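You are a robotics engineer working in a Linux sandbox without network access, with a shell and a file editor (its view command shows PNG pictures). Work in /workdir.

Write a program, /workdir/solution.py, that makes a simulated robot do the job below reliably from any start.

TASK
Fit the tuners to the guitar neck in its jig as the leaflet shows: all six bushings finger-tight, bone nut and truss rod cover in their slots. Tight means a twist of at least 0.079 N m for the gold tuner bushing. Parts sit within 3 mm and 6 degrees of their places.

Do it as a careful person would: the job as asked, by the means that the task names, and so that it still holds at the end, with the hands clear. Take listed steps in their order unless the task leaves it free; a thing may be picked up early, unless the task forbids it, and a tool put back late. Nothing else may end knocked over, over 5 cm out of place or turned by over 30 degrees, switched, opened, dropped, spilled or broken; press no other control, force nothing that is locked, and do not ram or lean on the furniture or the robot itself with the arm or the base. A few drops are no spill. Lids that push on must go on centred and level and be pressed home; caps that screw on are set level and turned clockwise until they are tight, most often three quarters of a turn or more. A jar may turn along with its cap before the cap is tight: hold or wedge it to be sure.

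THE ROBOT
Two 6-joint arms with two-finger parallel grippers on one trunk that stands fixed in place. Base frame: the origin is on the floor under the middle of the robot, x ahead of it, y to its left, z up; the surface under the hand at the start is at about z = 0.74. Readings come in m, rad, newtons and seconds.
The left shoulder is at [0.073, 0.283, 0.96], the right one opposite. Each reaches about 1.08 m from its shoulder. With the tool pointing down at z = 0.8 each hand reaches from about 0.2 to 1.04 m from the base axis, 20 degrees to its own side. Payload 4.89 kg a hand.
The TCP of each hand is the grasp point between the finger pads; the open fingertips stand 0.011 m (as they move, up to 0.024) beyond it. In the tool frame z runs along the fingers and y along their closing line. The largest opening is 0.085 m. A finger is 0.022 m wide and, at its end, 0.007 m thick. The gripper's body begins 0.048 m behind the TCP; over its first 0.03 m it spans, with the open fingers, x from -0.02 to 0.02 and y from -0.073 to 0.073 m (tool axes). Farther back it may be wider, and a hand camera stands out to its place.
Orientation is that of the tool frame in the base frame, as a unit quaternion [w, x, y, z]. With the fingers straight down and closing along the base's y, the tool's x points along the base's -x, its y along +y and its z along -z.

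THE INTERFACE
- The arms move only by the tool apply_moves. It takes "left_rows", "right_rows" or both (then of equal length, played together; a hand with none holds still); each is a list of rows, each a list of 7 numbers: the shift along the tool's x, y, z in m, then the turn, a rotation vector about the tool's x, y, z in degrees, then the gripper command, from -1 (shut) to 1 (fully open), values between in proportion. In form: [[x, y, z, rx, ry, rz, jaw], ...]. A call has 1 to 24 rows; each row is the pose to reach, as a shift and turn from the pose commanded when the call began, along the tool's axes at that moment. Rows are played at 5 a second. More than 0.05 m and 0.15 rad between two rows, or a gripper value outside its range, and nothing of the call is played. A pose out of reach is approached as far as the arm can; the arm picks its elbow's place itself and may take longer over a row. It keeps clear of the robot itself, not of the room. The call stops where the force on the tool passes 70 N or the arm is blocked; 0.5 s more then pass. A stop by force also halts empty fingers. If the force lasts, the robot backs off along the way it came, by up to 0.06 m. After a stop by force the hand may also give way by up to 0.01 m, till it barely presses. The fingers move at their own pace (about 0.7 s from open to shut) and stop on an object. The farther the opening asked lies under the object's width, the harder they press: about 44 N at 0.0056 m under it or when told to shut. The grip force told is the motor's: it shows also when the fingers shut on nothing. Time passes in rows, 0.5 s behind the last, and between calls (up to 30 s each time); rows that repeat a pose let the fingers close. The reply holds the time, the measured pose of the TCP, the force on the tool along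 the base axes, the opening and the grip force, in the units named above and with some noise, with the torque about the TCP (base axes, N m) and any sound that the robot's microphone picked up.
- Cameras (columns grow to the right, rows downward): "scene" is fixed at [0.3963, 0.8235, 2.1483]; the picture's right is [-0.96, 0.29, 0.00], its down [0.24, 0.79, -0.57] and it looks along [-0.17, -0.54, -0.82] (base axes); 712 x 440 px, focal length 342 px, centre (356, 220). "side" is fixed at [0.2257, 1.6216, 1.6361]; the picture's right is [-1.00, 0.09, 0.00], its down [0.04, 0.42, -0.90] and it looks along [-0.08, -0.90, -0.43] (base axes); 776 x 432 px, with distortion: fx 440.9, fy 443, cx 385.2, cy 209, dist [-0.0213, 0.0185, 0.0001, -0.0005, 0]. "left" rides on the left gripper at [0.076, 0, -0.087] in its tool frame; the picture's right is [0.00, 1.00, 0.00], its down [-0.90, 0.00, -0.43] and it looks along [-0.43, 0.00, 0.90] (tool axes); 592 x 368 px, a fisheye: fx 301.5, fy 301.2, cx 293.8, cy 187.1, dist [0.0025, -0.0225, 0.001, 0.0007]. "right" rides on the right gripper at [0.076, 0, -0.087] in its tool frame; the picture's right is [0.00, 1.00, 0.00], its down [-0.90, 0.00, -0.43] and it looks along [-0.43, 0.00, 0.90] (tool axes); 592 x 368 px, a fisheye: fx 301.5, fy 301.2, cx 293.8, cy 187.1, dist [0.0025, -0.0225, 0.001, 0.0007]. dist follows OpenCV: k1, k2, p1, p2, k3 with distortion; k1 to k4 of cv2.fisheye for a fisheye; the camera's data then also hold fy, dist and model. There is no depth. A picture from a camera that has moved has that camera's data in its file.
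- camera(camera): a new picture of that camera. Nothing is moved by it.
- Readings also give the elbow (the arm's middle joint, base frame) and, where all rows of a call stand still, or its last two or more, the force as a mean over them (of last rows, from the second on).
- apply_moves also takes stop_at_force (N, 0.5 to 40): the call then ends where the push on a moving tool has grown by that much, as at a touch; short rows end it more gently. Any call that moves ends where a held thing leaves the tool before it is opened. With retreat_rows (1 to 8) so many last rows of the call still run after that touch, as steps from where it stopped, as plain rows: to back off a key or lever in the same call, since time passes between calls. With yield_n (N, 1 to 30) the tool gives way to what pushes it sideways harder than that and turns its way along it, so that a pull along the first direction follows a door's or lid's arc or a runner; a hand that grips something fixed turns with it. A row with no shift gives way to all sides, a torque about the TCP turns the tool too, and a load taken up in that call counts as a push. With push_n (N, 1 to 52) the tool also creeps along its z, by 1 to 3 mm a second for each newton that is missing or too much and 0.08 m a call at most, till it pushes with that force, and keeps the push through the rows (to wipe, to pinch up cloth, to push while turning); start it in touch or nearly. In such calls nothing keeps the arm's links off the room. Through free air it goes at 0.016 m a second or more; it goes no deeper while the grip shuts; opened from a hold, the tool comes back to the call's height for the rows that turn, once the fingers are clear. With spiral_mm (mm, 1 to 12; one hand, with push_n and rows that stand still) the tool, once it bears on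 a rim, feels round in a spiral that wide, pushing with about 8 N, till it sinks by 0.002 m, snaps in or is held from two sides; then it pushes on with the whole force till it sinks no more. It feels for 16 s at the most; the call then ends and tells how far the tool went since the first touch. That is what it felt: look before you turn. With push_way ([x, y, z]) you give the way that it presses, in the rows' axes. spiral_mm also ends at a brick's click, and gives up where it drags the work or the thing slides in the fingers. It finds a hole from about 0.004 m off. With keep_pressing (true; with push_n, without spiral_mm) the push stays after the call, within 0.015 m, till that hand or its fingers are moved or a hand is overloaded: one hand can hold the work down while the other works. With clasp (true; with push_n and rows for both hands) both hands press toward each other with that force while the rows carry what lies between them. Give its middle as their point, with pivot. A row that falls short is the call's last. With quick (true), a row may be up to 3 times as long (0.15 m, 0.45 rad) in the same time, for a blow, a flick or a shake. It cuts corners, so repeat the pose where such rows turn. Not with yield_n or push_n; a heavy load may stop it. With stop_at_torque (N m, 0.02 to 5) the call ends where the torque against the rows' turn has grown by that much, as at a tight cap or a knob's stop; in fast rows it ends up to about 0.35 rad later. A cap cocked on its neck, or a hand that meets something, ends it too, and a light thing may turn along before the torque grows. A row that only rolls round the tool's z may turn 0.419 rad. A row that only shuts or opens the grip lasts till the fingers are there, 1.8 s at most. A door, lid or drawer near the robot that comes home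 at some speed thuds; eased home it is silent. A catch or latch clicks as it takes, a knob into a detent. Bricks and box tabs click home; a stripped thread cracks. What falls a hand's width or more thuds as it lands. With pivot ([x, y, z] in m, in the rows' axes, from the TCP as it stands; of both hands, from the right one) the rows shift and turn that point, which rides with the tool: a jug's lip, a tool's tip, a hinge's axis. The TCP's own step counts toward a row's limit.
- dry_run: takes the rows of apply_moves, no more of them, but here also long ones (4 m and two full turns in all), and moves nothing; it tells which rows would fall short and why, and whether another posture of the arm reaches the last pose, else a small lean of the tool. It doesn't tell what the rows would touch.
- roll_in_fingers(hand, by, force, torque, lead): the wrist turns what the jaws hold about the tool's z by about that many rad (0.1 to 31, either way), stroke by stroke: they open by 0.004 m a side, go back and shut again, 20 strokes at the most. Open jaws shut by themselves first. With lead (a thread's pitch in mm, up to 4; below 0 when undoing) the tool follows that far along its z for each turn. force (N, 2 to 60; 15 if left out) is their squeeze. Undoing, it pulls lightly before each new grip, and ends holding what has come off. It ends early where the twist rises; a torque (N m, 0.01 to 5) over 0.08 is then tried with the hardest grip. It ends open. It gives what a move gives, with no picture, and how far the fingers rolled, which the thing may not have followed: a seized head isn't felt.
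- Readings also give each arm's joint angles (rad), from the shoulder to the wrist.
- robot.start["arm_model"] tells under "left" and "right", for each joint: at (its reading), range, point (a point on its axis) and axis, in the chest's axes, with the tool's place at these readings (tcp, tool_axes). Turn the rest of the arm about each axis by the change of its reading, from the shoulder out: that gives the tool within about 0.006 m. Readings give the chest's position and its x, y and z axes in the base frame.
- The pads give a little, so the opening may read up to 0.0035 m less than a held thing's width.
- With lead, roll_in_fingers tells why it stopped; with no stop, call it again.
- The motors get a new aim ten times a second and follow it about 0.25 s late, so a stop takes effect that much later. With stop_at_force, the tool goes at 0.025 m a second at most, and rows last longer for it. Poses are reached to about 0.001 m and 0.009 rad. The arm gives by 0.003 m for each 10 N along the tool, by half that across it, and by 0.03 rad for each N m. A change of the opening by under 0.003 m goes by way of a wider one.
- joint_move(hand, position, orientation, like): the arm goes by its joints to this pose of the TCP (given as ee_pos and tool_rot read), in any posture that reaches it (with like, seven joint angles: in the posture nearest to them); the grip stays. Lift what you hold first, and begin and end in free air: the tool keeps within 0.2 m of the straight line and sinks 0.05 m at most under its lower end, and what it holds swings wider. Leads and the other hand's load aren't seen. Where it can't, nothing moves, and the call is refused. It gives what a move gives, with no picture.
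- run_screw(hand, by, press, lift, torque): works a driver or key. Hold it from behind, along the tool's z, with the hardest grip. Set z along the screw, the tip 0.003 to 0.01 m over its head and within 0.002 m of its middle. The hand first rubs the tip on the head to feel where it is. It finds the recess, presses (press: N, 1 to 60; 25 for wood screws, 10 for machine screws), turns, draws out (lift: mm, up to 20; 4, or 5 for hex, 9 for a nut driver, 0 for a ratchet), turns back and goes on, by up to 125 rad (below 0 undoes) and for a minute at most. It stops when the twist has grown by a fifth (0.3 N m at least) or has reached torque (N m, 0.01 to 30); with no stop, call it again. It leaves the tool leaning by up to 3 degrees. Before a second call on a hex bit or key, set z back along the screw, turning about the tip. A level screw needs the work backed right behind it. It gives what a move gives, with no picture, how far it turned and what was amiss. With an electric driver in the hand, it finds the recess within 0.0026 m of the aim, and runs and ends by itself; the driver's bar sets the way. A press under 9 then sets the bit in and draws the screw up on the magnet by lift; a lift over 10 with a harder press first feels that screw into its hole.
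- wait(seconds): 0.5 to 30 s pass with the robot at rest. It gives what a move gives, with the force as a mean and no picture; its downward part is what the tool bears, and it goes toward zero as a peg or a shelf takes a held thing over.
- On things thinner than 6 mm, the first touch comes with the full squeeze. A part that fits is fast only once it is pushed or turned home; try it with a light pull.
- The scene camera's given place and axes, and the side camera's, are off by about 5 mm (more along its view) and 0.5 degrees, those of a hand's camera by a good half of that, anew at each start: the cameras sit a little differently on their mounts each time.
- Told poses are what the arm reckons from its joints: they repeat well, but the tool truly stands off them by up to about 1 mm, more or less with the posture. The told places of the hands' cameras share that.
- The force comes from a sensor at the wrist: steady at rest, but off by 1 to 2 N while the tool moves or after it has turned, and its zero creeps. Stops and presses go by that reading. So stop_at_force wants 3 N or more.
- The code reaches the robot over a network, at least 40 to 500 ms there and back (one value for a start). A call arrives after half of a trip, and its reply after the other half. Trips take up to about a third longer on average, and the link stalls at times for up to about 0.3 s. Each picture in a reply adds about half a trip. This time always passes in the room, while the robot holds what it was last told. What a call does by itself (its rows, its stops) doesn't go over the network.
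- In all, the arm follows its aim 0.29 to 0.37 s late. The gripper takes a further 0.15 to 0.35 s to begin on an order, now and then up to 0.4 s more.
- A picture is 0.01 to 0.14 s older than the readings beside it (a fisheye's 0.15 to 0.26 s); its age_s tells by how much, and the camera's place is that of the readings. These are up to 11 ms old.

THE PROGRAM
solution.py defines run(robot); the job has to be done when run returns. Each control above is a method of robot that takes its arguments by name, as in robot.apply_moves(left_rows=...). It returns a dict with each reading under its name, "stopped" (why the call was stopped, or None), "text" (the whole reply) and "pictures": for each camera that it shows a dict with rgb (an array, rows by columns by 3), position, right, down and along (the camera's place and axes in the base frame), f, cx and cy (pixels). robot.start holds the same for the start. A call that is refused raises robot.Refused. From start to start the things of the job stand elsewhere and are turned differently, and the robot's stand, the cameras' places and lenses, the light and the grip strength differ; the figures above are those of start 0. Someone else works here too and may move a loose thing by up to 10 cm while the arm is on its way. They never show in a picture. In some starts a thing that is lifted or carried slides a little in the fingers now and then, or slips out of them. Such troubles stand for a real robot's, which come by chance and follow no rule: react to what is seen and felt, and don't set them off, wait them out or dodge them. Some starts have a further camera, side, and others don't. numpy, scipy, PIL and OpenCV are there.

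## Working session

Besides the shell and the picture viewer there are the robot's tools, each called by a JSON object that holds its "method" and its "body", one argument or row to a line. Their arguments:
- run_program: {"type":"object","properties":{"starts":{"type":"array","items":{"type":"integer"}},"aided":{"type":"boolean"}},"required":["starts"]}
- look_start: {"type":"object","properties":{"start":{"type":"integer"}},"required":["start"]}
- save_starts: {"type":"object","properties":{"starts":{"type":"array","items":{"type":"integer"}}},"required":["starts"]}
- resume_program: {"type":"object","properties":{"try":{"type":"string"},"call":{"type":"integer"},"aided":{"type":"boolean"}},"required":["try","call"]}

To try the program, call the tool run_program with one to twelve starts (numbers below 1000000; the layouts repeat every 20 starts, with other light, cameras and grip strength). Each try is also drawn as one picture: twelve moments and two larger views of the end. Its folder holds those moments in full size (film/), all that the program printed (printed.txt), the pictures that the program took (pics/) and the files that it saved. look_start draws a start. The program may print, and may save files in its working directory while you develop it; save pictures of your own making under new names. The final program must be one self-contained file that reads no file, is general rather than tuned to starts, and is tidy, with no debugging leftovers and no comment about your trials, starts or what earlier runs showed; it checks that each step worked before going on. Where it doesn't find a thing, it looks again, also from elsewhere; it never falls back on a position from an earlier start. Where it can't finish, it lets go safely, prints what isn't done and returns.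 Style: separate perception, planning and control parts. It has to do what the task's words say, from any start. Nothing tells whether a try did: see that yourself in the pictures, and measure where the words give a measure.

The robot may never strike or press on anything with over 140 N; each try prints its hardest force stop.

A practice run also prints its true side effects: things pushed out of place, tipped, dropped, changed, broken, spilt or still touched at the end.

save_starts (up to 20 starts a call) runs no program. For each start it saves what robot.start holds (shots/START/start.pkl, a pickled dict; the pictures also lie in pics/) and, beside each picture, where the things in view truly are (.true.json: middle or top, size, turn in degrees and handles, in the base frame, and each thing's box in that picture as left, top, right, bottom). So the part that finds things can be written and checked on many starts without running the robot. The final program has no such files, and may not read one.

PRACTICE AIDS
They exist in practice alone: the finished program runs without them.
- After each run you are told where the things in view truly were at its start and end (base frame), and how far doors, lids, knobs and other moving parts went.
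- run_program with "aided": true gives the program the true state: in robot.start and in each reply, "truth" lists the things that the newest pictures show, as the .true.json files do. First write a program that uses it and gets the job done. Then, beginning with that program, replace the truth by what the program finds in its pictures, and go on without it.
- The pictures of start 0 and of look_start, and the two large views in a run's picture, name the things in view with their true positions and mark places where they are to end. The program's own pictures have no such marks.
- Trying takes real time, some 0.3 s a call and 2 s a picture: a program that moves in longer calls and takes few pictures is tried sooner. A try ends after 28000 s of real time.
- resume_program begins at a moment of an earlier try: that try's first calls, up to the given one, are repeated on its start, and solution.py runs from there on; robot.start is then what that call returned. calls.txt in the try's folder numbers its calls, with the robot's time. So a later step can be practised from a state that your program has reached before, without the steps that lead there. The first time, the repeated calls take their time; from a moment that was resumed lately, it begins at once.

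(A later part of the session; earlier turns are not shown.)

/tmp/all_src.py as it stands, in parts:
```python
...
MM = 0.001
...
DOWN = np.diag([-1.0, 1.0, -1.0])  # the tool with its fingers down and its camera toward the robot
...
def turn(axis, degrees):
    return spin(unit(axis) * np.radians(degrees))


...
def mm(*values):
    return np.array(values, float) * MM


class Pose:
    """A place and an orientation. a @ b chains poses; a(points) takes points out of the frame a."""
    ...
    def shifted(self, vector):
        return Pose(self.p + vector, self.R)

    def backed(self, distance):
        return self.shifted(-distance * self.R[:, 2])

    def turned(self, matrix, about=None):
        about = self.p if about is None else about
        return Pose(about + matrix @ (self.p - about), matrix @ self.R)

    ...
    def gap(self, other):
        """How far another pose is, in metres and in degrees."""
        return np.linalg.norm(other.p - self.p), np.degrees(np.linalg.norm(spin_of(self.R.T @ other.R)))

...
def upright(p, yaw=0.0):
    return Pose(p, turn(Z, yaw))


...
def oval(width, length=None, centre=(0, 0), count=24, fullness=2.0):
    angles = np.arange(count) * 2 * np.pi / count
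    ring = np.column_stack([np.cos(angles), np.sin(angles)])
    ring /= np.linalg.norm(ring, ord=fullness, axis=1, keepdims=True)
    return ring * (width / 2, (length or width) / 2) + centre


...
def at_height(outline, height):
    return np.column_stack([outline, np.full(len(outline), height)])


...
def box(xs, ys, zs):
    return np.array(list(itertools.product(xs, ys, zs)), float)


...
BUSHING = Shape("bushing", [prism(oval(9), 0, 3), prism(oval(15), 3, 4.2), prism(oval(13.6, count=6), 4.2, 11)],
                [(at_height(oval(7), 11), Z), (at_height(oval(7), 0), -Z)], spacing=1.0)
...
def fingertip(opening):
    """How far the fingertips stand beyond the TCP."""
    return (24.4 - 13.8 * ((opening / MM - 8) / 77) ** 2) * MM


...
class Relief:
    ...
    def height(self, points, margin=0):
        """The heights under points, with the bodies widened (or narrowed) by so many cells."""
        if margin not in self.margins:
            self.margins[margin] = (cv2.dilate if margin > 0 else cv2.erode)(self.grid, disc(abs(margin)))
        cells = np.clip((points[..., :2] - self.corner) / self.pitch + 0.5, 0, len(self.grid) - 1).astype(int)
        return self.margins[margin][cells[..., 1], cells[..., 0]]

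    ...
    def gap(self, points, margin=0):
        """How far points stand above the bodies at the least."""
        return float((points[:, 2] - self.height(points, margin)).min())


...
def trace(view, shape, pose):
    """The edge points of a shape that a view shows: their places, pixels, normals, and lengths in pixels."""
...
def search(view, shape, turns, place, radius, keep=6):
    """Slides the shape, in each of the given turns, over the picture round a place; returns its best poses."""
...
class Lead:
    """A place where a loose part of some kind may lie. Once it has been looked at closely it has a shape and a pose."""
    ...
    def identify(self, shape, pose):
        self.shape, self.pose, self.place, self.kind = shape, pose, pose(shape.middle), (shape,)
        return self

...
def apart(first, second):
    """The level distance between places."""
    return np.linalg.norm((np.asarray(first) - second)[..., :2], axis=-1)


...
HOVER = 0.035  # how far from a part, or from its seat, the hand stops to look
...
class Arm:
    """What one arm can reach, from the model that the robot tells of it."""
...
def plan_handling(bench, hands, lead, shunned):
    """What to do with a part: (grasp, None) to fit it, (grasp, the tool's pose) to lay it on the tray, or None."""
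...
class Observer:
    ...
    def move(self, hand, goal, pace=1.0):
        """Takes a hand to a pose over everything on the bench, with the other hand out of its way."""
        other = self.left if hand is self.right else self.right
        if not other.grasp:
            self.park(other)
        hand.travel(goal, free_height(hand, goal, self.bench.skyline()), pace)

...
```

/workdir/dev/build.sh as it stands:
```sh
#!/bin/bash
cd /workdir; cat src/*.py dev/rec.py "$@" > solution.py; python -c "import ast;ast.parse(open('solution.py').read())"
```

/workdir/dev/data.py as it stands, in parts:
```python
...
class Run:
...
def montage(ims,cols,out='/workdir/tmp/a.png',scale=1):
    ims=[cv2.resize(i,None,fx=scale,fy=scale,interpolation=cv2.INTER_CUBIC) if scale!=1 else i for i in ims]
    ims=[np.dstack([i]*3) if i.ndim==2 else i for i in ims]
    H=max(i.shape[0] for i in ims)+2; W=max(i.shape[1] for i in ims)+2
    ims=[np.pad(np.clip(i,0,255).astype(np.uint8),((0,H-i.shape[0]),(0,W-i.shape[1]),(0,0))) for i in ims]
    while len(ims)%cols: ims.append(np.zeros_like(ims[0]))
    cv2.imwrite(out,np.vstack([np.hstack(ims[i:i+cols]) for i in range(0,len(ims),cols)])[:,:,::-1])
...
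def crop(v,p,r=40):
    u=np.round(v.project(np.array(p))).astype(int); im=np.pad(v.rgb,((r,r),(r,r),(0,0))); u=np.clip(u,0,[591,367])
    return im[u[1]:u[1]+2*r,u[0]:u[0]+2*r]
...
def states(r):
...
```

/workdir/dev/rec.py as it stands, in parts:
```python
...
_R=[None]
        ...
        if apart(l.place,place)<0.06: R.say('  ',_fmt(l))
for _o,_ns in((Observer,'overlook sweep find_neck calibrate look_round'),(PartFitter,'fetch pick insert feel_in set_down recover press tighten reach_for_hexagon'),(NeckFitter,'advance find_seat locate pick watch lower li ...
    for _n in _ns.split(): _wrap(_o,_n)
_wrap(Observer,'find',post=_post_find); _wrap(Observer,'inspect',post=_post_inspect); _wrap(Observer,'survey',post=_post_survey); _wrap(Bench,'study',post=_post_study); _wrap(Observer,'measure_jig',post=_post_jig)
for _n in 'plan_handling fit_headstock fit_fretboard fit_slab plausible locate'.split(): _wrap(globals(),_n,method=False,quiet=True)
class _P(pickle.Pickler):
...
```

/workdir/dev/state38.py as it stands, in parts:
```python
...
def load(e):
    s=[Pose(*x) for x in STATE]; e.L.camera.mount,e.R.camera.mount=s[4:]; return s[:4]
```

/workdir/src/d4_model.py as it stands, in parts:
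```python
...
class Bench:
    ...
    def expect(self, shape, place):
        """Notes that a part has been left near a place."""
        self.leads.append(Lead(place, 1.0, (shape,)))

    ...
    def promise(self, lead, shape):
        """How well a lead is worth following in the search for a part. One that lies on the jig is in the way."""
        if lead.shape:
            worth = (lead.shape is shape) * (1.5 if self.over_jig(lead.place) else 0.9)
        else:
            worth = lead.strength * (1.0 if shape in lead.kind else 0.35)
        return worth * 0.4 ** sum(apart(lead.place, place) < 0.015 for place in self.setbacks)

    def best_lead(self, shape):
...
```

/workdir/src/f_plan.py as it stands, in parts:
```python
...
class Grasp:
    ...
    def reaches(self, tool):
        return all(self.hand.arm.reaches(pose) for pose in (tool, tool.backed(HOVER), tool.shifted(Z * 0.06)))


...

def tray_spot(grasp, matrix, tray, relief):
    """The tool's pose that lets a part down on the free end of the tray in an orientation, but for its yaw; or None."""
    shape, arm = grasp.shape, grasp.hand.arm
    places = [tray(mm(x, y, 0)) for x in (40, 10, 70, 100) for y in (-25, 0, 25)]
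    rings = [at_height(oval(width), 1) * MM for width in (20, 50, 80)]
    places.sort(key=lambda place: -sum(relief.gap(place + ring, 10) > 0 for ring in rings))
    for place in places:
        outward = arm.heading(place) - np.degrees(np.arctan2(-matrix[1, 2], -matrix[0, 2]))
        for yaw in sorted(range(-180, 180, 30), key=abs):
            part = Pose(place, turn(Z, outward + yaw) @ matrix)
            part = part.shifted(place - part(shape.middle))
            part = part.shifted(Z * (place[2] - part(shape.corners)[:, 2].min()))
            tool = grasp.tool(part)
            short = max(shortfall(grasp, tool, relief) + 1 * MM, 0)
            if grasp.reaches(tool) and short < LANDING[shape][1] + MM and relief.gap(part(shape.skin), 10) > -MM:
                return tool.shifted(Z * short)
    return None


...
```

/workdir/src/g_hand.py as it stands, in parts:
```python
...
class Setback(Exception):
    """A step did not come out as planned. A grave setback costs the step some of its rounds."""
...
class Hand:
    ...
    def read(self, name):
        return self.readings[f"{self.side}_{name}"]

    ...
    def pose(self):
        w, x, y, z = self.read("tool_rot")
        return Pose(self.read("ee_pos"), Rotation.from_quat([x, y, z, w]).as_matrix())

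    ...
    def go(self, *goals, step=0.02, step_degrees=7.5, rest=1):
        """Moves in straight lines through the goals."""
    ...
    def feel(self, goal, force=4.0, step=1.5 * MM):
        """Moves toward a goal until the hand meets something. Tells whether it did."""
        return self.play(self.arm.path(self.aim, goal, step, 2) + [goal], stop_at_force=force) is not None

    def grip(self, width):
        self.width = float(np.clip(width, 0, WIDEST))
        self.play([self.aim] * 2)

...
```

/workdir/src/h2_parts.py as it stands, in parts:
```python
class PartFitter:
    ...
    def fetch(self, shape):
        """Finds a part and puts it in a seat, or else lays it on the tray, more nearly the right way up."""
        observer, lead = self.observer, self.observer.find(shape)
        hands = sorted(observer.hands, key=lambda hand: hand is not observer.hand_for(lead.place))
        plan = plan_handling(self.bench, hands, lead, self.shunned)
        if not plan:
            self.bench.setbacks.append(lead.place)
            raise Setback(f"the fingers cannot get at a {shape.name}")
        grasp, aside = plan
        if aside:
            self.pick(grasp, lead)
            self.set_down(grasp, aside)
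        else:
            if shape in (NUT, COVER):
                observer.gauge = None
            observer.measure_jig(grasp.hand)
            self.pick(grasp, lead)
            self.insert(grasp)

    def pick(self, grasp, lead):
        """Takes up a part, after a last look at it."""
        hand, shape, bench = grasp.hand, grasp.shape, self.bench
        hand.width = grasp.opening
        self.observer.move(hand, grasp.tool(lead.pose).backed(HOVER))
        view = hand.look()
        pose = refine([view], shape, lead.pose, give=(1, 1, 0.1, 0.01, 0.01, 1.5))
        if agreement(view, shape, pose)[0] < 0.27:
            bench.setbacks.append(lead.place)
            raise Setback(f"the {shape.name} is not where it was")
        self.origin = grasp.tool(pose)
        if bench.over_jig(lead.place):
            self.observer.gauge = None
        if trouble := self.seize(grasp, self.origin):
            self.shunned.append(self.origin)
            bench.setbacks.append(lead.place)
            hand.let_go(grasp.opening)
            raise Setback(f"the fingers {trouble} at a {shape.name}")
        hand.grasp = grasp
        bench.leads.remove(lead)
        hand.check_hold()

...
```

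```bash
cd /workdir && cat > /tmp/slips.py <<'EOF'
import glob,re,collections
picks=collections.Counter(); slips=collections.Counter(); ev=[]
for f in sorted(glob.glob('runs/0[12]*_start*/trace.txt')):
    shape=None; k=0; n=0
    for l in open(f):
        m=re.search(r'> (insert|set_down|lower) Grasp\(\w+ (\w+)',l)
        if m: shape=m[2]; picks[shape]+=1; k+=1; kind=m[1]; done=False
        if shape and not done and (('the held thing left the tool' in l and ' . ' in l) or ('has left the fingers' in l and '! ' in l)):
            slips[shape]+=1; done=True; ev.append((f.split('/')[1],k,shape,kind,l.split()[0],'left the tool' in l))
print(picks,slips)
for e in ev: print(*e)
EOF
python /tmp/slips.py
```

```text
Counter({'tuner': 437, 'bushing': 399, 'cover': 138, 'nut': 92, 'neck': 51}) Counter({'tuner': 23, 'nut': 8, 'bushing': 6, 'cover': 6})
022_start21 21 nut insert 1120.7 True
022_start21 23 nut set_down 1202.5 True
022_start26 15 nut set_down 943.6 True
022_start29 2 tuner insert 156.2 True
022_start29 9 tuner insert 507.8 True
022_start30 15 nut insert 908.1 True
022_start31 3 tuner insert 177.5 True
022_start31 13 bushing insert 886.6 True
022_start31 19 nut insert 1103.7 True
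022_start36 4 tuner insert 203.8 True
022_start37 1 tuner insert 88.3 True
023_start24 12 bushing insert 999.8 False
023_start28 3 tuner insert 240.7 True
023_start29 5 tuner insert 351.0 True
023_start29 18 cover set_down 1457.5 True
023_start34 8 bushing insert 476.9 True
023_start36 5 tuner insert 288.4 True
023_start36 7 tuner insert 364.4 True
023_start36 10 tuner insert 488.1 True
024_start21 22 nut set_down 2346.6 True
024_start23 5 tuner insert 326.2 True
024_start23 9 bushing insert 604.8 True
024_start35 15 cover insert 2010.0 True
024_start37 2 tuner insert 149.9 True
025_start22 14 bushing insert 1124.7 False
025_start23 2 tuner insert 159.0 True
025_start23 6 tuner insert 436.6 True
025_start23 7 tuner insert 479.7 True
025_start28 10 tuner insert 534.2 True
025_start29 7 tuner insert 456.3 True
025_start31 7 tuner set_down 446.8 True
025_start31 10 tuner insert 606.1 True
025_start31 21 nut set_down 1272.3 True
025_start32 24 nut set_down 1501.2 True
025_start32 36 cover set_down 2134.7 False
025_start34 2 tuner insert 146.6 True
025_start34 8 tuner insert 462.4 True
025_start37 8 tuner insert 456.3 True
025_start37 15 bushing insert 932.9 True
025_start37 22 cover set_down 1279.4 True
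025_start39 28 cover set_down 1527.2 True
026_start41 24 cover insert 1251.5 True
026_start51 2 tuner insert 165.1 True
```

```bash
cd /workdir && cat > /tmp/t1.py <<'EOF'
exec(open('/workdir/dev/data.py').read())
ims=[]
for s,call,c in((42,477,(0.686,0.03,0.748)),(49,391,(0.585,-0.06,0.752)),(51,606,(0.746,0.101,0.758))):
    r=Run(f'runs/026_start{s}')
    vs=[v for v in r.views if v.d['call']<=call][-3:]
    ims+=[cv2.resize(crop(v,c,90),None,fx=2.5,fy=2.5,interpolation=cv2.INTER_CUBIC) for v in vs]
montage(ims,3)
EOF
python /tmp/t1.py
```

```text
(no output)
```

View /workdir/tmp/a.png

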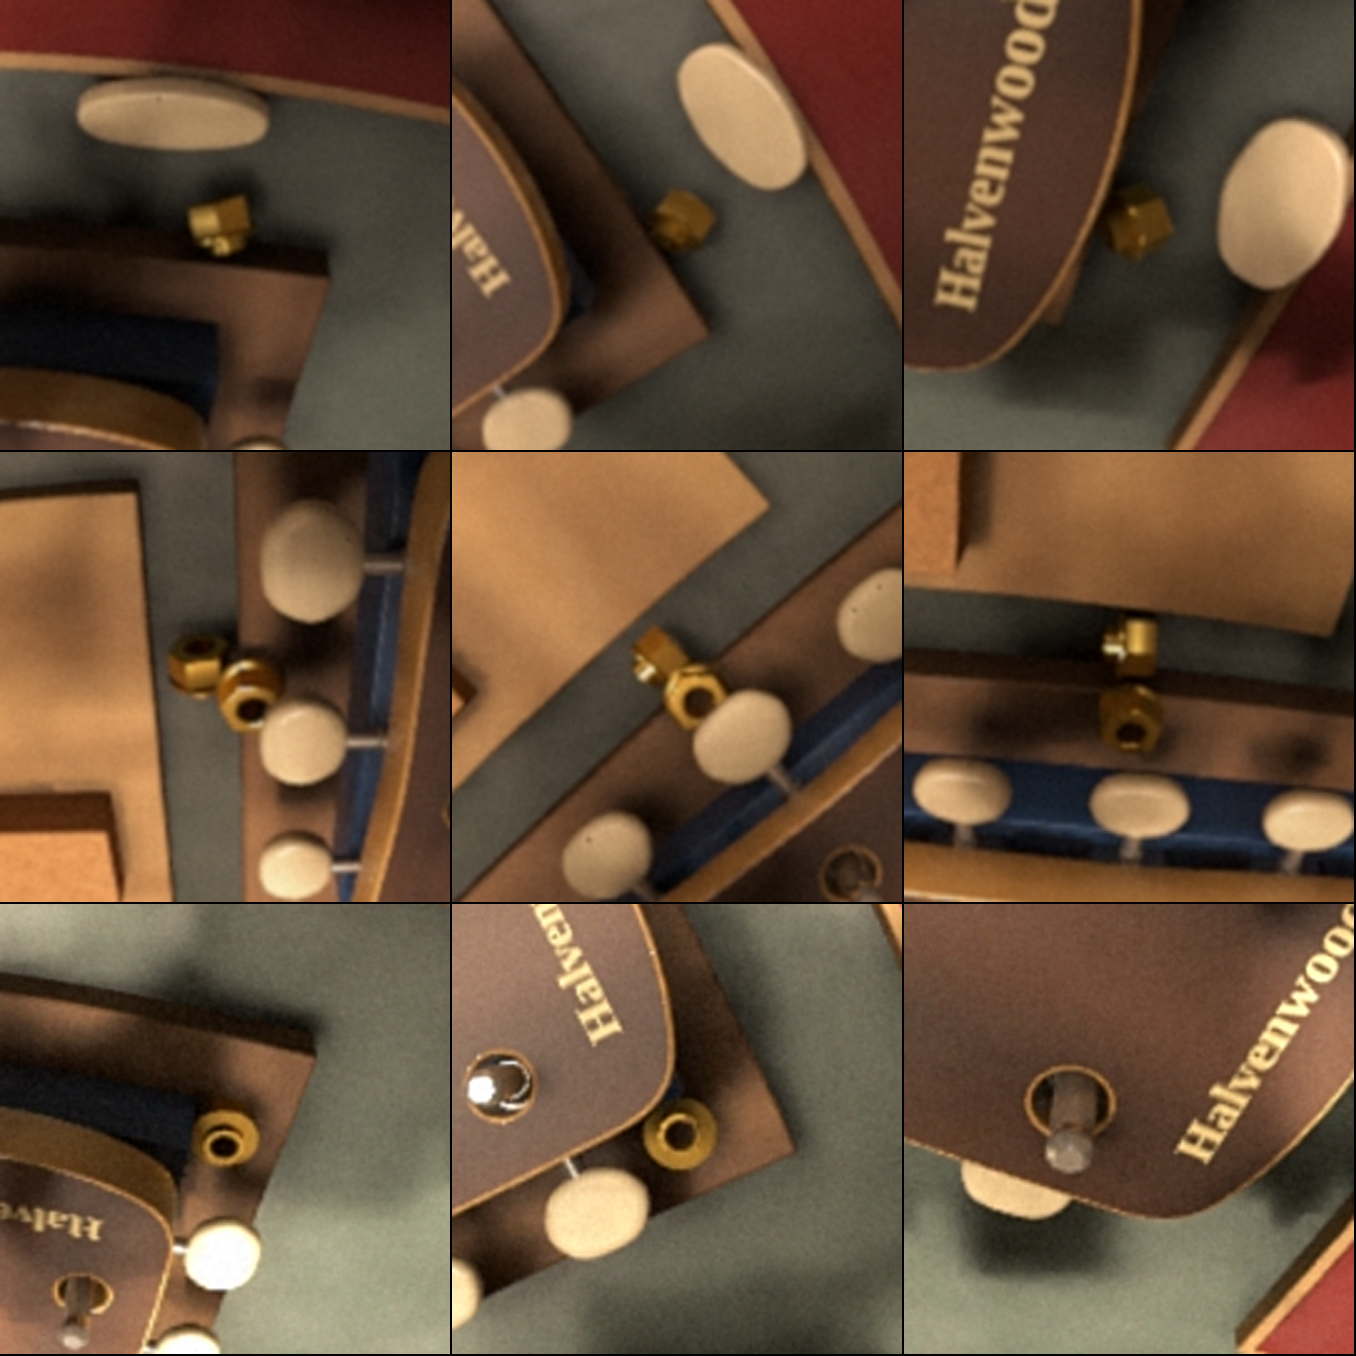

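```bash
cd /workdir && cat > dev/t_stuck.py <<'EOF'
exec(open('/workdir/dev/data.py').read())
class H:
    def __init__(s,side,st): s.side=side; s.arm=Arm(st,side)
CASES=[]
for run,s,call,c in(('026',42,477,(0.686,0.03,0.748)),('026',49,391,(0.579,-0.061,0.747)),('026',49,391,(0.59,-0.059,0.759)),('026',51,606,(0.746,0.101,0.758))):
    r=Run(f'runs/{run}_start{s}'); S=states(r); b=S[min(n for n in S if n>=call)]
    st=pickle.load(open(f'shots/{s%20}/start.pkl','rb')); hands=[H('left',st),H('right',st)]
    near=[l for l in b.leads if apart(l.place,c)<0.05]
    print(s,c,[(l.shape and l.shape.name,l.place,round(l.strength,2),l.pose and round(l.pose.tilt)) for l in near])
    lead=min(near,key=lambda l:np.linalg.norm(l.place-c))
    if not lead.shape or np.linalg.norm(lead.place-c)>0.005:
        lead=Lead(np.array(c),1,(BUSHING,)).identify(BUSHING,upright(np.array(c)-mm(0,0,6),51)); b.leads.append(lead); print('  added')
    CASES.append((s,b,hands,lead,near))
if __name__=='__main__' and len(sys.argv)==1:
  for s,b,hands,lead,near in CASES:
    keep=b.leads; print(s,'as is',plan_handling(b,hands,lead,[]) is not None)
    b.leads=[lead]; print('   alone',plan_handling(b,hands,lead,[]) is not None); b.leads=keep
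EOF
python dev/t_stuck.py
```

```text
42 (0.686, 0.03, 0.748) [('cover', array([0.671, 0.058, 0.746]), 0.24, 35), ('bushing', array([0.685, 0.031, 0.748]), 0.25, 102)]
49 (0.579, -0.061, 0.747) [('bushing', array([ 0.579, -0.061,  0.747]), 0.16, 102)]
49 (0.59, -0.059, 0.759) [('bushing', array([ 0.579, -0.061,  0.747]), 0.16, 102)]
  added
51 (0.746, 0.101, 0.758) [('bushing', array([0.746, 0.101, 0.758]), 0.23, 180)]
42 as is False
   alone True
49 as is False
   alone False
49 as is True
   alone True
51 as is False
   alone False
```

```bash
cd /workdir && python - <<'EOF'
p='src/f_plan.py'; s=open(p).read()
s=s.replace('''def tray_spot(grasp, matrix, tray, relief):''','''def room_at(place, relief):
    """From 0 to 3: how much free room there is round a place, at its own height."""
    return sum(relief.gap(place + at_height(oval(width), 1) * MM, 10) > 0 for width in (20, 50, 80))


def tray_spot(grasp, matrix, tray, relief):''')
s=s.replace('''    rings = [at_height(oval(width), 1) * MM for width in (20, 50, 80)]
    places.sort(key=lambda place: -sum(relief.gap(place + ring, 10) > 0 for ring in rings))
    for place in places:
''','''    for place in sorted(places, key=lambda place: -room_at(place, relief)):
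''')
s+='''

def plan_drag(bench, hands, lead):
    """How shut fingertips may draw a part out of a tight place: (the hand, the tool's pose on it, a shift) or None."""
    relief, skin = bench.relief(lead.place, lead), lead.pose(lead.shape.skin)
    top, foot = skin[skin[:, 2] > skin[:, 2].max() - 1 * MM].mean(0), skin[skin[:, 2].argmin()]
    shifts = [shift for shift in at_height(oval(80, count=36), 0) * MM
              if all(relief.gap(skin + share * shift, -2) > -1.5 * MM for share in (0.4, 0.7, 1))]
    shifts.sort(key=lambda shift: -room_at(foot + shift, relief) - room_at(foot + 2 * shift, relief))
    for shift, aside, yaw, hand in itertools.product(shifts, mm(0, 8, -8), range(0, 360, 30), hands):
        tool = Pose(top, turn(Z, yaw) @ DOWN) @ Pose([aside, 0, -fingertip(0)])
        way = (tool.shifted(share * shift) for share in (0, 0.3, 0.6, 1))
        if all(hand.arm.reaches(pose) and relief.gap(hand.arm.skin(pose, 0), 2) > 1 * MM for pose in way):
            return hand, tool, shift
    return None
'''
open(p,'w').write(s)
p='src/h2_parts.py'; s=open(p).read()
s=s.replace('''        if not plan:
            self.bench.setbacks.append(lead.place)
            raise Setback(f"the fingers cannot get at a {shape.name}")
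''','''        if not plan:
            if self.bench.setbacks_at(lead.place) and (drag := plan_drag(self.bench, hands, lead)):
                self.drag(lead, *drag)
            self.bench.setbacks.append(lead.place)
            raise Setback(f"the fingers cannot get at a {shape.name}", rounds=1)
''')
s=s.replace('''    def pick(self, grasp, lead):
''','''    def drag(self, lead, hand, tool, shift):
        """Bears lightly on a part with the shut fingertips and draws it aside; it will be found again there."""
        hand.grip(0)
        self.observer.gauge = None
        self.observer.move(hand, tool.backed(0.012))
        if hand.feel(tool.backed(-3 * MM), 3, 1 * MM):
            self.bench.leads.remove(lead)
            self.bench.expect(lead.shape, lead.place + shift / 2)
            hand.feel(hand.pose.shifted(shift - 1 * MM * Z), 6, 3 * MM)
        hand.go(hand.pose.backed(HOVER))

    def pick(self, grasp, lead):
''',1)
open(p,'w').write(s)
p='src/d4_model.py'; s=open(p).read()
s=s.replace('''        return worth * 0.4 ** sum(apart(lead.place, place) < 0.015 for place in self.setbacks)
''','''        return worth * 0.4 ** self.setbacks_at(lead.place)

    def setbacks_at(self, place):
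        return sum(apart(place, other) < 0.015 for other in self.setbacks)
''')
open(p,'w').write(s)
EOF
cat >> dev/t_stuck.py <<'EOF'
for s,b,hands,lead,near in CASES:
    t=time.time(); d=plan_drag(b,hands,lead)
    print(s,d and (d[0].side,d[1].p,round(d[1].turned(np.eye(3)).R[0,0],2),d[2]),round(time.time()-t,1))
EOF
python dev/t_stuck.py x; cat dev/resume.py; awk 'length>120' src/*.py
```

```text
42 (0.686, 0.03, 0.748) [('cover', array([0.671, 0.058, 0.746]), 0.24, 35), ('bushing', array([0.685, 0.031, 0.748]), 0.25, 102)]
49 (0.579, -0.061, 0.747) [('bushing', array([ 0.579, -0.061,  0.747]), 0.16, 102)]
49 (0.59, -0.059, 0.759) [('bushing', array([ 0.579, -0.061,  0.747]), 0.16, 102)]
  added
51 (0.746, 0.101, 0.758) [('bushing', array([0.746, 0.101, 0.758]), 0.23, 180)]
42 ('left', array([0.685, 0.03 , 0.779]), np.float64(-0.0), array([0.04, 0.  , 0.  ])) 0.0
49 ('left', array([ 0.571, -0.062,  0.779]), np.float64(-1.0), array([0.  , 0.04, 0.  ])) 0.0
49 None 0.2
51 None 0.2
"""resume.py folder call -> writes /tmp/res.py"""
import sys,pickle,base64
f=open(sys.argv[1]+'/states.pkl','rb'); S={}
while True:
    try: n,s=pickle.load(f); S[n]=s
    except EOFError: break
n=int(sys.argv[2]); open('/tmp/res.py','w').write('RESUME=%r\nRESUME_N=%d\n'%(base64.b64encode(S[n]).decode(),n)); print(list(S))
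```

```bash
cd /workdir && python - <<'EOF'
p='src/f_plan.py'; s=open(p).read()
s=s.replace('''    for shift, aside, yaw, hand in itertools.product(shifts, mm(0, 8, -8), range(0, 360, 30), hands):
        tool = Pose(top, turn(Z, yaw) @ DOWN) @ Pose([aside, 0, -fingertip(0)])
''','''    asides = sorted(box((0, 8, -8, 12, -12), (0, 8, -8), (0,)) * MM, key=np.linalg.norm)
    for aside, shift, yaw, hand in itertools.product(asides, shifts, range(0, 360, 30), hands):
        tool = Pose(top, turn(Z, yaw) @ DOWN) @ Pose(aside - fingertip(0) * Z)
''')
open(p,'w').write(s)
EOF
python dev/t_stuck.py x | tail -4; grep CHECKPOINT runs/026_start51/trace.txt | sed -n 18,30p; grep -c . runs/026_start51/calls.txt; sed -n 604,608p runs/026_start51/calls.txt | cut -c1-200
```

```text
42 ('left', array([0.685, 0.03 , 0.779]), np.float64(-0.0), array([0.04, 0.  , 0.  ])) 0.0
49 ('left', array([ 0.571, -0.062,  0.779]), np.float64(-0.0), array([0.  , 0.04, 0.  ])) 0.0
49 None 1.0
51 ('left', array([0.754, 0.109, 0.788]), np.float64(1.0), array([0.04, 0.  , 0.  ])) 0.4
  843.5 #476   CHECKPOINT 476 {'tuner': (6, 0), 'bushing': (1, 1), 'nut': (0, 0), 'cover': (0, 0)}
  884.7 #498   CHECKPOINT 498 {'tuner': (6, 0), 'bushing': (2, 1), 'nut': (0, 0), 'cover': (0, 0)}
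  884.7 #498   CHECKPOINT 498 {'tuner': (6, 0), 'bushing': (2, 2), 'nut': (0, 0), 'cover': (0, 0)}
  927.8 #521   CHECKPOINT 521 {'tuner': (6, 0), 'bushing': (3, 2), 'nut': (0, 0), 'cover': (0, 0)}
  927.8 #521   CHECKPOINT 521 {'tuner': (6, 0), 'bushing': (3, 3), 'nut': (0, 0), 'cover': (0, 0)}
  954.3 #537   CHECKPOINT 537 {'tuner': (6, 0), 'bushing': (3, 3), 'nut': (0, 0), 'cover': (0, 0)}
  982.9 #558   CHECKPOINT 558 {'tuner': (6, 0), 'bushing': (3, 3), 'nut': (0, 0), 'cover': (0, 0)}
 1024.7 #583   CHECKPOINT 583 {'tuner': (6, 0), 'bushing': (3, 3), 'nut': (0, 0), 'cover': (0, 0)}
 1034.3 #590   CHECKPOINT 590 {'tuner': (6, 0), 'bushing': (3, 3), 'nut': (0, 0), 'cover': (0, 0)}
 1055.9 #606   CHECKPOINT 606 {'tuner': (6, 0), 'bushing': (3, 3), 'nut': (0, 0), 'cover': (0, 0)}
 1066.4 #612   CHECKPOINT 612 {'tuner': (6, 0), 'bushing': (3, 3), 'nut': (0, 0), 'cover': (0, 0)}
 1077.3 #618   CHECKPOINT 618 {'tuner': (6, 0), 'bushing': (3, 3), 'nut': (0, 0), 'cover': (0, 0)}
 1099.3 #630   CHECKPOINT 630 {'tuner': (6, 0), 'bushing': (3, 3), 'nut': (0, 0), 'cover': (0, 0)}
2559
604 1053.8 s camera
605 1055.9 s apply_moves
606 1056.1 s camera
607 1061.6 s apply_moves
608 1061.7 s camera
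```

```bash
cd /workdir && sed -i "s/'fetch pick insert/'fetch drag pick insert/; s/for _n in 'plan_handling /for _n in 'plan_drag plan_handling /" dev/rec.py && python dev/resume.py runs/026_start51 606 >/dev/null && cat > /tmp/stop.py <<'EOF'
SHORT=1
STOP=lambda job: len(job.observer.bench.fast[BUSHING])>=4 or _R[0].n>RESUME_N+200
EOF
dev/build.sh /tmp/res.py /tmp/stop.py
```

```text
(no output)
```

{"method": "resume_program", "body": {
  "try": "026_start51",
  "call": 606,
  "aided": true
}}

```text
start 51: the program ran to its end; ended at 1234 s after 90 calls; force stops 0; side effects: none; picture: runs/027_start51/film.png
truly, at the start (base frame, m): maple guitar neck middle [0.525, -0.213, 0.776], turned -90.0 degrees; tuner middle [0.652, 0.306, 0.77], turned -109.0 degrees; tuner middle [0.838, 0.231, 0.76], turned -105.0 degrees; tuner middle [0.604, 0.187, 0.771], turned -128.0 degrees; tuner middle [0.832, 0.326, 0.75], turned -63.0 degrees; tuner middle [0.687, 0.374, 0.76], turned 27.0 degrees; tuner middle [0.551, 0.376, 0.76], turned -145.0 degrees; slotted bone nut middle [0.514, 0.273, 0.758], turned 0.0 degrees; cream truss rod cover middle [0.514, 0.202, 0.757], turned -90.0 degrees; gold tuner bushing middle [0.555, 0.177, 0.755], turned 179.0 degrees; gold tuner bushing middle [0.607, 0.104, 0.745], turned -58.0 degrees; gold tuner bushing middle [0.558, 0.334, 0.745], turned 104.0 degrees; gold tuner bushing middle [0.494, 0.333, 0.745], turned 71.0 degrees; gold tuner bushing middle [0.814, 0.154, 0.745], turned -13.0 degrees; neck board middle [0.525, -0.219, 0.752], turned -90.0 degrees; tuner jig middle [0.7, -0.212, 0.768], turned -90.0 degrees
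truly, at the end (base frame, m): maple guitar neck middle [0.701, -0.207, 0.794], turned -90.0 degrees; tuner middle [0.666, 0.006, 0.789], turned -90.0 degrees; tuner middle [0.666, 0.043, 0.789], turned -90.0 degrees; tuner middle [0.734, 0.005, 0.789], turned 90.0 degrees; tuner middle [0.734, 0.081, 0.789], turned 90.0 degrees; tuner middle [0.666, 0.081, 0.789], turned -90.0 degrees; tuner middle [0.734, 0.044, 0.789], turned 90.0 degrees; slotted bone nut middle [0.514, 0.273, 0.758], turned 0.0 degrees; cream truss rod cover middle [0.514, 0.202, 0.757], turned -90.0 degrees; gold tuner bushing middle [0.555, 0.177, 0.755], turned 180.0 degrees; gold tuner bushing middle [0.679, 0.043, 0.804], turned -76.0 degrees; gold tuner bushing middle [0.721, 0.005, 0.804], turned 25.0 degrees; gold tuner bushing middle [0.721, 0.043, 0.804], turned 105.0 degrees; gold tuner bushing middle [0.679, 0.005, 0.804], turned 46.0 degrees; red tuner board middle [0.65, 0.237, 0.749], turned -90.0 degrees; tuner jig middle [0.7, -0.212, 0.768], turned -90.0 degrees
Setback with the bushings: the fingers cannot get at a bushing
Setback with the bushings: the fingers cannot get at a bushing
Setback with the bushings: the fingers cannot get at a bushing
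stopped early
sim 1234 s, calls 696, pics 30, cpu 27, real 210
```

```bash
cd /workdir && grep -v -E "locate|plausible|camera" runs/027_start51/trace.txt | cut -c1-260 | head -90
```

```text
 1056.1 #607   CHECKPOINT 607 {'tuner': (6, 0), 'bushing': (3, 3), 'nut': (0, 0), 'cover': (0, 0)}
 1056.1 #607   > fetch bushing
 1056.1 #607     > find bushing
 1059.4 #608       . apply_moves left 11 {'quick': True} p [0.746  0.0967 0.8468] F [0.1, -2.0, 2.4] o 0.0853 
 1062.1 #610       . apply_moves left 8 {'quick': True} p [0.7937 0.0771 0.829 ] F [-0.3, -0.8, 0.4] o 0.0853 
 1064.3 #612       . apply_moves left 6 {'quick': True} p [0.7619 0.1066 0.8311] F [1.1, 0.3, -0.8] o 0.0853 
 1064.3 #613       > study [V, V, V], [0.7461 0.1008 0.7582], bushing
 1064.3 #613          Lead(bushing P([0.7459 0.1011 0.7637] yaw -38.2 tilt 180.0) s0.23 bushing)
 1064.3 #613     < find  = Lead(bushing P([0.7459 0.1011 0.7637] yaw -38.2 tilt 180.0) s0.23 bushing) cpu 1.2
 1064.3 #613       middle [0.7459 0.1011 0.7582] TRUTH []
 1064.3 #613     < plan_handling _, [left, right], Lead(bushing P([0.7459 0.1011 0.7637] yaw -38.2 tilt 180.0) s0.23 bushing), [] = None cpu 2.3
 1064.3 #613     < plan_drag _, [left, right], Lead(bushing P([0.7459 0.1011 0.7637] yaw -38.2 tilt 180.0) s0.23 bushing) = [left, P([0.7539 0.1092 0.788 ] yaw 0.0 tilt 180.0), [0.04 0.   0.  ]] cpu 0.4
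 1064.3 #613     > drag Lead(bushing P([0.7459 0.1011 0.7637] yaw -38.2 tilt 180.0) s0.23 bushing), left, P([0.7539 0.1092 0.788 ] yaw 0.0 tilt 180.0), [0.04 0.   0.  ]
 1070.4 #614       . apply_moves left 2  p [0.7618 0.1065 0.831 ] F [0.9, 0.7, -0.5] o 0.0000 
 1074.0 #615       . apply_moves left 14 {'quick': True} p [0.755  0.1081 0.8345] F [-1.0, -4.1, 5.0] o 0.0000 
 1076.2 #616       . apply_moves left 7 {'quick': True} p [0.7535 0.1092 0.7997] F [-1.0, -4.4, 5.4] o 0.0000 
 1079.7 #617       . apply_moves left 16 {'stop_at_force': 3} p [0.7537 0.1094 0.7887] F [-0.1, 0.1, 0.7] o 0.0000 stopped in row 14 (left hand): the force on the tool changed by as much as was asked; the commanded pose now lies on the row's line, as far along
 1083.5 #618       . apply_moves left 15 {'stop_at_force': 6} p [0.7942 0.1093 0.7881] F [-0.3, -0.4, -0.4] o 0.0000 
 1084.9 #619       . apply_moves left 3  p [0.7942 0.1088 0.8226] F [0.3, -0.2, -0.5] o 0.0000 
 1084.9 #619   ! fetch the fingers cannot get at a bushing
 1084.9 #619   CHECKPOINT 619 {'tuner': (6, 0), 'bushing': (3, 3), 'nut': (0, 0), 'cover': (0, 0)}
 1084.9 #619   > fetch bushing
 1084.9 #619     > find bushing
 1088.2 #620       . apply_moves left 12 {'quick': True} p [0.7656 0.0966 0.8469] F [1.5, 1.7, -2.5] o 0.0000 
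 1090.4 #621       . apply_moves left 2  p [0.7656 0.0966 0.8469] F [1.6, 2.2, -2.5] o 0.0853 
 1093.0 #623       . apply_moves left 8 {'quick': True} p [0.8134 0.0773 0.8298] F [0.6, 3.6, -4.5] o 0.0853 
 1095.2 #625       . apply_moves left 6 {'quick': True} p [0.7812 0.1069 0.8311] F [2.1, 4.7, -5.7] o 0.0853 
 1095.2 #626       > study [V, V, V], [0.7659 0.1011 0.7582], bushing
 1095.2 #626          Lead(bushing P([0.7461 0.101  0.765 ] yaw -155.7 tilt 175.6) s0.15 bushing)
 1095.2 #626     < find  = Lead(bushing P([0.7461 0.101  0.765 ] yaw -155.7 tilt 175.6) s0.15 bushing) cpu 1.3
 1095.2 #626       middle [0.7465 0.1011 0.7595] TRUTH []
 1095.2 #626     < plan_handling _, [left, right], Lead(bushing P([0.7461 0.101  0.765 ] yaw -155.7 tilt 175.6) s0.15 bushing), [] = None cpu 2.3
 1095.2 #626     < plan_drag _, [left, right], Lead(bushing P([0.7461 0.101  0.765 ] yaw -155.7 tilt 175.6) s0.15 bushing) = [left, P([0.754  0.109  0.7892] yaw 0.0 tilt 180.0), [0.04 0.   0.  ]] cpu 0.4
 1095.2 #626     > drag Lead(bushing P([0.7461 0.101  0.765 ] yaw -155.7 tilt 175.6) s0.15 bushing), left, P([0.754  0.109  0.7892] yaw 0.0 tilt 180.0), [0.04 0.   0.  ]
 1101.4 #627       . apply_moves left 2  p [0.7813 0.1073 0.831 ] F [1.9, 4.9, -6.0] o 0.0000 
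 1105.0 #628       . apply_moves left 14 {'quick': True} p [0.7595 0.1083 0.8327] F [0.2, -0.2, -0.3] o 0.0000 
 1107.3 #629       . apply_moves left 7 {'quick': True} p [0.7544 0.1091 0.8018] F [-0.1, -0.2, 0.2] o 0.0000 
 1111.3 #630       . apply_moves left 17 {'stop_at_force': 3} p [0.7544 0.1088 0.7888] F [0.0, 0.0, 0.3] o 0.0000 stopped in row 17 (left hand): the force on the tool changed by as much as was asked; the commanded pose now lies on the row's line, as far along 
 1115.1 #631       . apply_moves left 15 {'stop_at_force': 6} p [0.7943 0.109  0.788 ] F [-0.3, -0.2, -0.2] o 0.0000 
 1116.5 #632       . apply_moves left 3  p [0.7941 0.109  0.8228] F [0.2, 0.1, -0.5] o 0.0000 
 1116.5 #632   ! fetch the fingers cannot get at a bushing
 1116.5 #632   CHECKPOINT 632 {'tuner': (6, 0), 'bushing': (3, 3), 'nut': (0, 0), 'cover': (0, 0)}
 1116.5 #632   > fetch bushing
 1116.5 #632     > find bushing
 1119.7 #633       . apply_moves left 12 {'quick': True} p [0.7663 0.096  0.8479] F [1.8, 2.0, -2.1] o 0.0000 
 1121.9 #634       . apply_moves left 2  p [0.7662 0.096  0.8478] F [1.5, 2.2, -2.0] o 0.0853 
 1124.6 #636       . apply_moves left 8 {'quick': True} p [0.8144 0.0778 0.8307] F [0.5, 3.6, -4.5] o 0.0853 
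 1126.8 #638       . apply_moves left 6 {'quick': True} p [0.7817 0.1073 0.832 ] F [1.7, 4.8, -5.7] o 0.0853 
 1126.8 #639       > study [V, V, V], [0.7665 0.1011 0.7595], bushing
 1126.8 #639          Lead(bushing P([0.7466 0.1015 0.7662] yaw 157.7 tilt 175.4) s0.17 bushing)
 1126.8 #639     < find  = Lead(bushing P([0.7466 0.1015 0.7662] yaw 157.7 tilt 175.4) s0.17 bushing) cpu 1.3
 1126.8 #639       middle [0.7471 0.1015 0.7607] TRUTH []
 1126.8 #639     < plan_handling _, [left, right], Lead(bushing P([0.7466 0.1015 0.7662] yaw 157.7 tilt 175.4) s0.17 bushing), [] = None cpu 2.3
 1126.8 #639     < plan_drag _, [left, right], Lead(bushing P([0.7466 0.1015 0.7662] yaw 157.7 tilt 175.4) s0.17 bushing) = [left, P([0.7546 0.1096 0.7905] yaw -90.0 tilt 180.0), [0.0346 0.02   0.    ]] cpu 0.4
 1126.8 #639     > drag Lead(bushing P([0.7466 0.1015 0.7662] yaw 157.7 tilt 175.4) s0.17 bushing), left, P([0.7546 0.1096 0.7905] yaw -90.0 tilt 180.0), [0.0346 0.02   0.    ]
 1133.1 #640       . apply_moves left 2  p [0.7818 0.1073 0.8319] F [2.0, 5.1, -5.6] o 0.0000 
 1136.6 #641       . apply_moves left 13 {'quick': True} p [0.7547 0.1099 0.8025] F [0.2, 1.8, -1.5] o 0.0000 
 1140.8 #642       . apply_moves left 17 {'stop_at_force': 3} p [0.7548 0.1098 0.7887] F [0.2, -0.1, 2.5] o 0.0000 
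 1142.2 #643       . apply_moves left 3  p [0.7548 0.1098 0.8229] F [0.4, 0.2, -0.5] o 0.0000 
 1142.2 #643   ! fetch the fingers cannot get at a bushing
 1142.2 #643   CHECKPOINT 643 {'tuner': (6, 0), 'bushing': (3, 3), 'nut': (0, 0), 'cover': (0, 0)}
 1142.2 #643   > fetch bushing
 1142.2 #643     > find bushing
 1144.6 #644       . apply_moves left 8 {'quick': True} p [ 0.6827 -0.0693  0.8843] F [1.1, 0.7, -0.2] o 0.0000 
 1146.8 #645       . apply_moves left 2  p [ 0.6828 -0.0692  0.8842] F [1.3, 0.1, -0.5] o 0.0848 
 1149.0 #647       . apply_moves left 6 {'quick': True} p [ 0.7256 -0.0861  0.883 ] F [0.4, 1.2, -2.3] o 0.0848 
 1151.2 #649       . apply_moves left 6 {'quick': True} p [ 0.7    -0.0508  0.8844] F [1.5, 2.6, -3.7] o 0.0848 
 1151.2 #650       > study [V, V, V], [ 0.6838 -0.0526  0.8117], bushing
 1157.7 #651       . apply_moves left 10 {'quick': True} p [ 0.5233 -0.0493  0.8576] F [1.2, 0.0, -0.6] o 0.0848 
 1160.0 #653       . apply_moves left 6 {'quick': True} p [ 0.5628 -0.071   0.8555] F [0.5, 1.7, -1.5] o 0.0848 
 1162.2 #655       . apply_moves left 6 {'quick': True} p [ 0.5428 -0.0332  0.8573] F [1.8, 2.3, -3.1] o 0.0848 
 1162.2 #656       > study [V, V, V], [ 0.5261 -0.0331  0.7846], bushing
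 1167.7 #657       . apply_moves left 12 {'quick': True} p [0.4574 0.4575 0.8198] F [0.9, 0.9, -1.5] o 0.0848 
 1170.0 #659       . apply_moves left 6 {'quick': True} p [0.5004 0.4759 0.8185] F [0.7, 3.2, -4.6] o 0.0848 
 1172.2 #661       . apply_moves left 6 {'quick': True} p [0.4582 0.4834 0.8199] F [2.1, 4.5, -5.3] o 0.0848 
 1172.2 #662       > study [V, V, V], [0.4477 0.4706 0.747 ], bushing
 1178.8 #663       . apply_moves left 14 {'quick': True} p [0.6459 0.1037 0.8315] F [0.9, 0.4, -0.4] o 0.0848 
 1181.0 #665       . apply_moves left 6 {'quick': True} p [0.6879 0.0952 0.8504] F [0.2, 1.6, -2.8] o 0.0848 
 1183.2 #667       . apply_moves left 6 {'quick': True} p [0.649  0.1201 0.8475] F [2.0, 2.7, -3.7] o 0.0848 
 1183.2 #668       > study [V, V, V], [0.6438 0.1199 0.7597], bushing
 1183.2 #668          Lead(bushing P([0.6076 0.1044 0.7399] yaw 62.5 tilt 0.0) s0.19 bushing)
 1189.5 #669       . apply_moves left 10 {'quick': True} p [0.6066 0.0994 0.8344] F [1.1, 0.1, -0.6] o 0.0848 
 1191.8 #671       . apply_moves left 6 {'quick': True} p [0.6503 0.0782 0.836 ] F [0.2, 1.9, -1.9] o 0.0848 
 1194.0 #673       . apply_moves left 6 {'quick': True} p [0.6233 0.1088 0.818 ] F [2.0, 3.3, -3.9] o 0.0848 
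 1194.0 #674       > study [V, V, V], [0.6076 0.1044 0.7454], bushing
 1194.0 #674          Lead(bushing P([0.6073 0.1042 0.74  ] yaw 62.5 tilt 0.0) s0.19 bushing)
 1194.0 #674     < find  = Lead(bushing P([0.6073 0.1042 0.74  ] yaw 62.5 tilt 0.0) s0.19 bushing) cpu 12.4
 1194.0 #674       middle [0.6073 0.1042 0.7455] TRUTH ['gold tuner bushing [0.607 0.104 0.745] yaw -58.0 tilt 0']
 1194.0 #674     < plan_handling _, [left, right], Lead(bushing P([0.6073 0.1042 0.74  ] yaw 62.5 tilt 0.0) s0.19 bushing), [] = [Grasp(left bushing held [-0.      0.     29.8664] z[ 0. -0. -1.] w11.8 o23.8 c0.43), None] cpu 0.1
 1194.0 #674     > measure_jig left
```

```bash
cd /workdir && python - <<'EOF'
p='src/h2_parts.py'; s=open(p).read()
s=s.replace('''            hand.feel(hand.pose.shifted(shift - 1 * MM * Z), 6, 3 * MM)
''','''            hand.go(hand.pose.backed(-1.5 * MM))
            hand.feel(hand.aim.shifted(shift), 8, 3 * MM)
''')
open(p,'w').write(s)
EOF
dev/build.sh /tmp/res.py /tmp/stop.py
```

```text
(no output)
```

{"method": "resume_program", "body": {
  "try": "026_start51",
  "call": 606,
  "aided": true
}}

```text
start 51: the program ran to its end; ended at 1213 s after 79 calls; force stops 0; side effects: none; picture: runs/028_start51/film.png
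truly, at the start (base frame, m): maple guitar neck middle [0.525, -0.213, 0.776], turned -90.0 degrees; tuner middle [0.652, 0.306, 0.77], turned -109.0 degrees; tuner middle [0.838, 0.231, 0.76], turned -105.0 degrees; tuner middle [0.604, 0.187, 0.771], turned -128.0 degrees; tuner middle [0.832, 0.326, 0.75], turned -63.0 degrees; tuner middle [0.687, 0.374, 0.76], turned 27.0 degrees; tuner middle [0.551, 0.376, 0.76], turned -145.0 degrees; slotted bone nut middle [0.514, 0.273, 0.758], turned 0.0 degrees; cream truss rod cover middle [0.514, 0.202, 0.757], turned -90.0 degrees; gold tuner bushing middle [0.555, 0.177, 0.755], turned 179.0 degrees; gold tuner bushing middle [0.607, 0.104, 0.745], turned -58.0 degrees; gold tuner bushing middle [0.558, 0.334, 0.745], turned 104.0 degrees; gold tuner bushing middle [0.494, 0.333, 0.745], turned 71.0 degrees; gold tuner bushing middle [0.814, 0.154, 0.745], turned -13.0 degrees; neck board middle [0.525, -0.219, 0.752], turned -90.0 degrees; tuner jig middle [0.7, -0.212, 0.768], turned -90.0 degrees
truly, at the end (base frame, m): maple guitar neck middle [0.701, -0.207, 0.794], turned -90.0 degrees; tuner middle [0.666, 0.006, 0.789], turned -90.0 degrees; tuner middle [0.666, 0.043, 0.789], turned -90.0 degrees; tuner middle [0.734, 0.005, 0.789], turned 90.0 degrees; tuner middle [0.734, 0.081, 0.789], turned 90.0 degrees; tuner middle [0.666, 0.081, 0.789], turned -90.0 degrees; tuner middle [0.734, 0.044, 0.789], turned 90.0 degrees; slotted bone nut middle [0.514, 0.273, 0.758], turned 0.0 degrees; cream truss rod cover middle [0.514, 0.202, 0.757], turned -90.0 degrees; gold tuner bushing middle [0.555, 0.177, 0.755], turned 180.0 degrees; gold tuner bushing middle [0.607, 0.104, 0.745], turned -58.0 degrees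; gold tuner bushing middle [0.721, 0.005, 0.804], turned 25.0 degrees; gold tuner bushing middle [0.721, 0.043, 0.804], turned 105.0 degrees; gold tuner bushing middle [0.679, 0.005, 0.804], turned 46.0 degrees; gold tuner bushing middle [0.679, 0.043, 0.804], turned -74.0 degrees; red tuner board middle [0.65, 0.237, 0.749], turned -90.0 degrees
Setback with the bushings: the fingers cannot get at a bushing
stopped early
sim 1213 s, calls 685, pics 20, cpu 11, real 198
```

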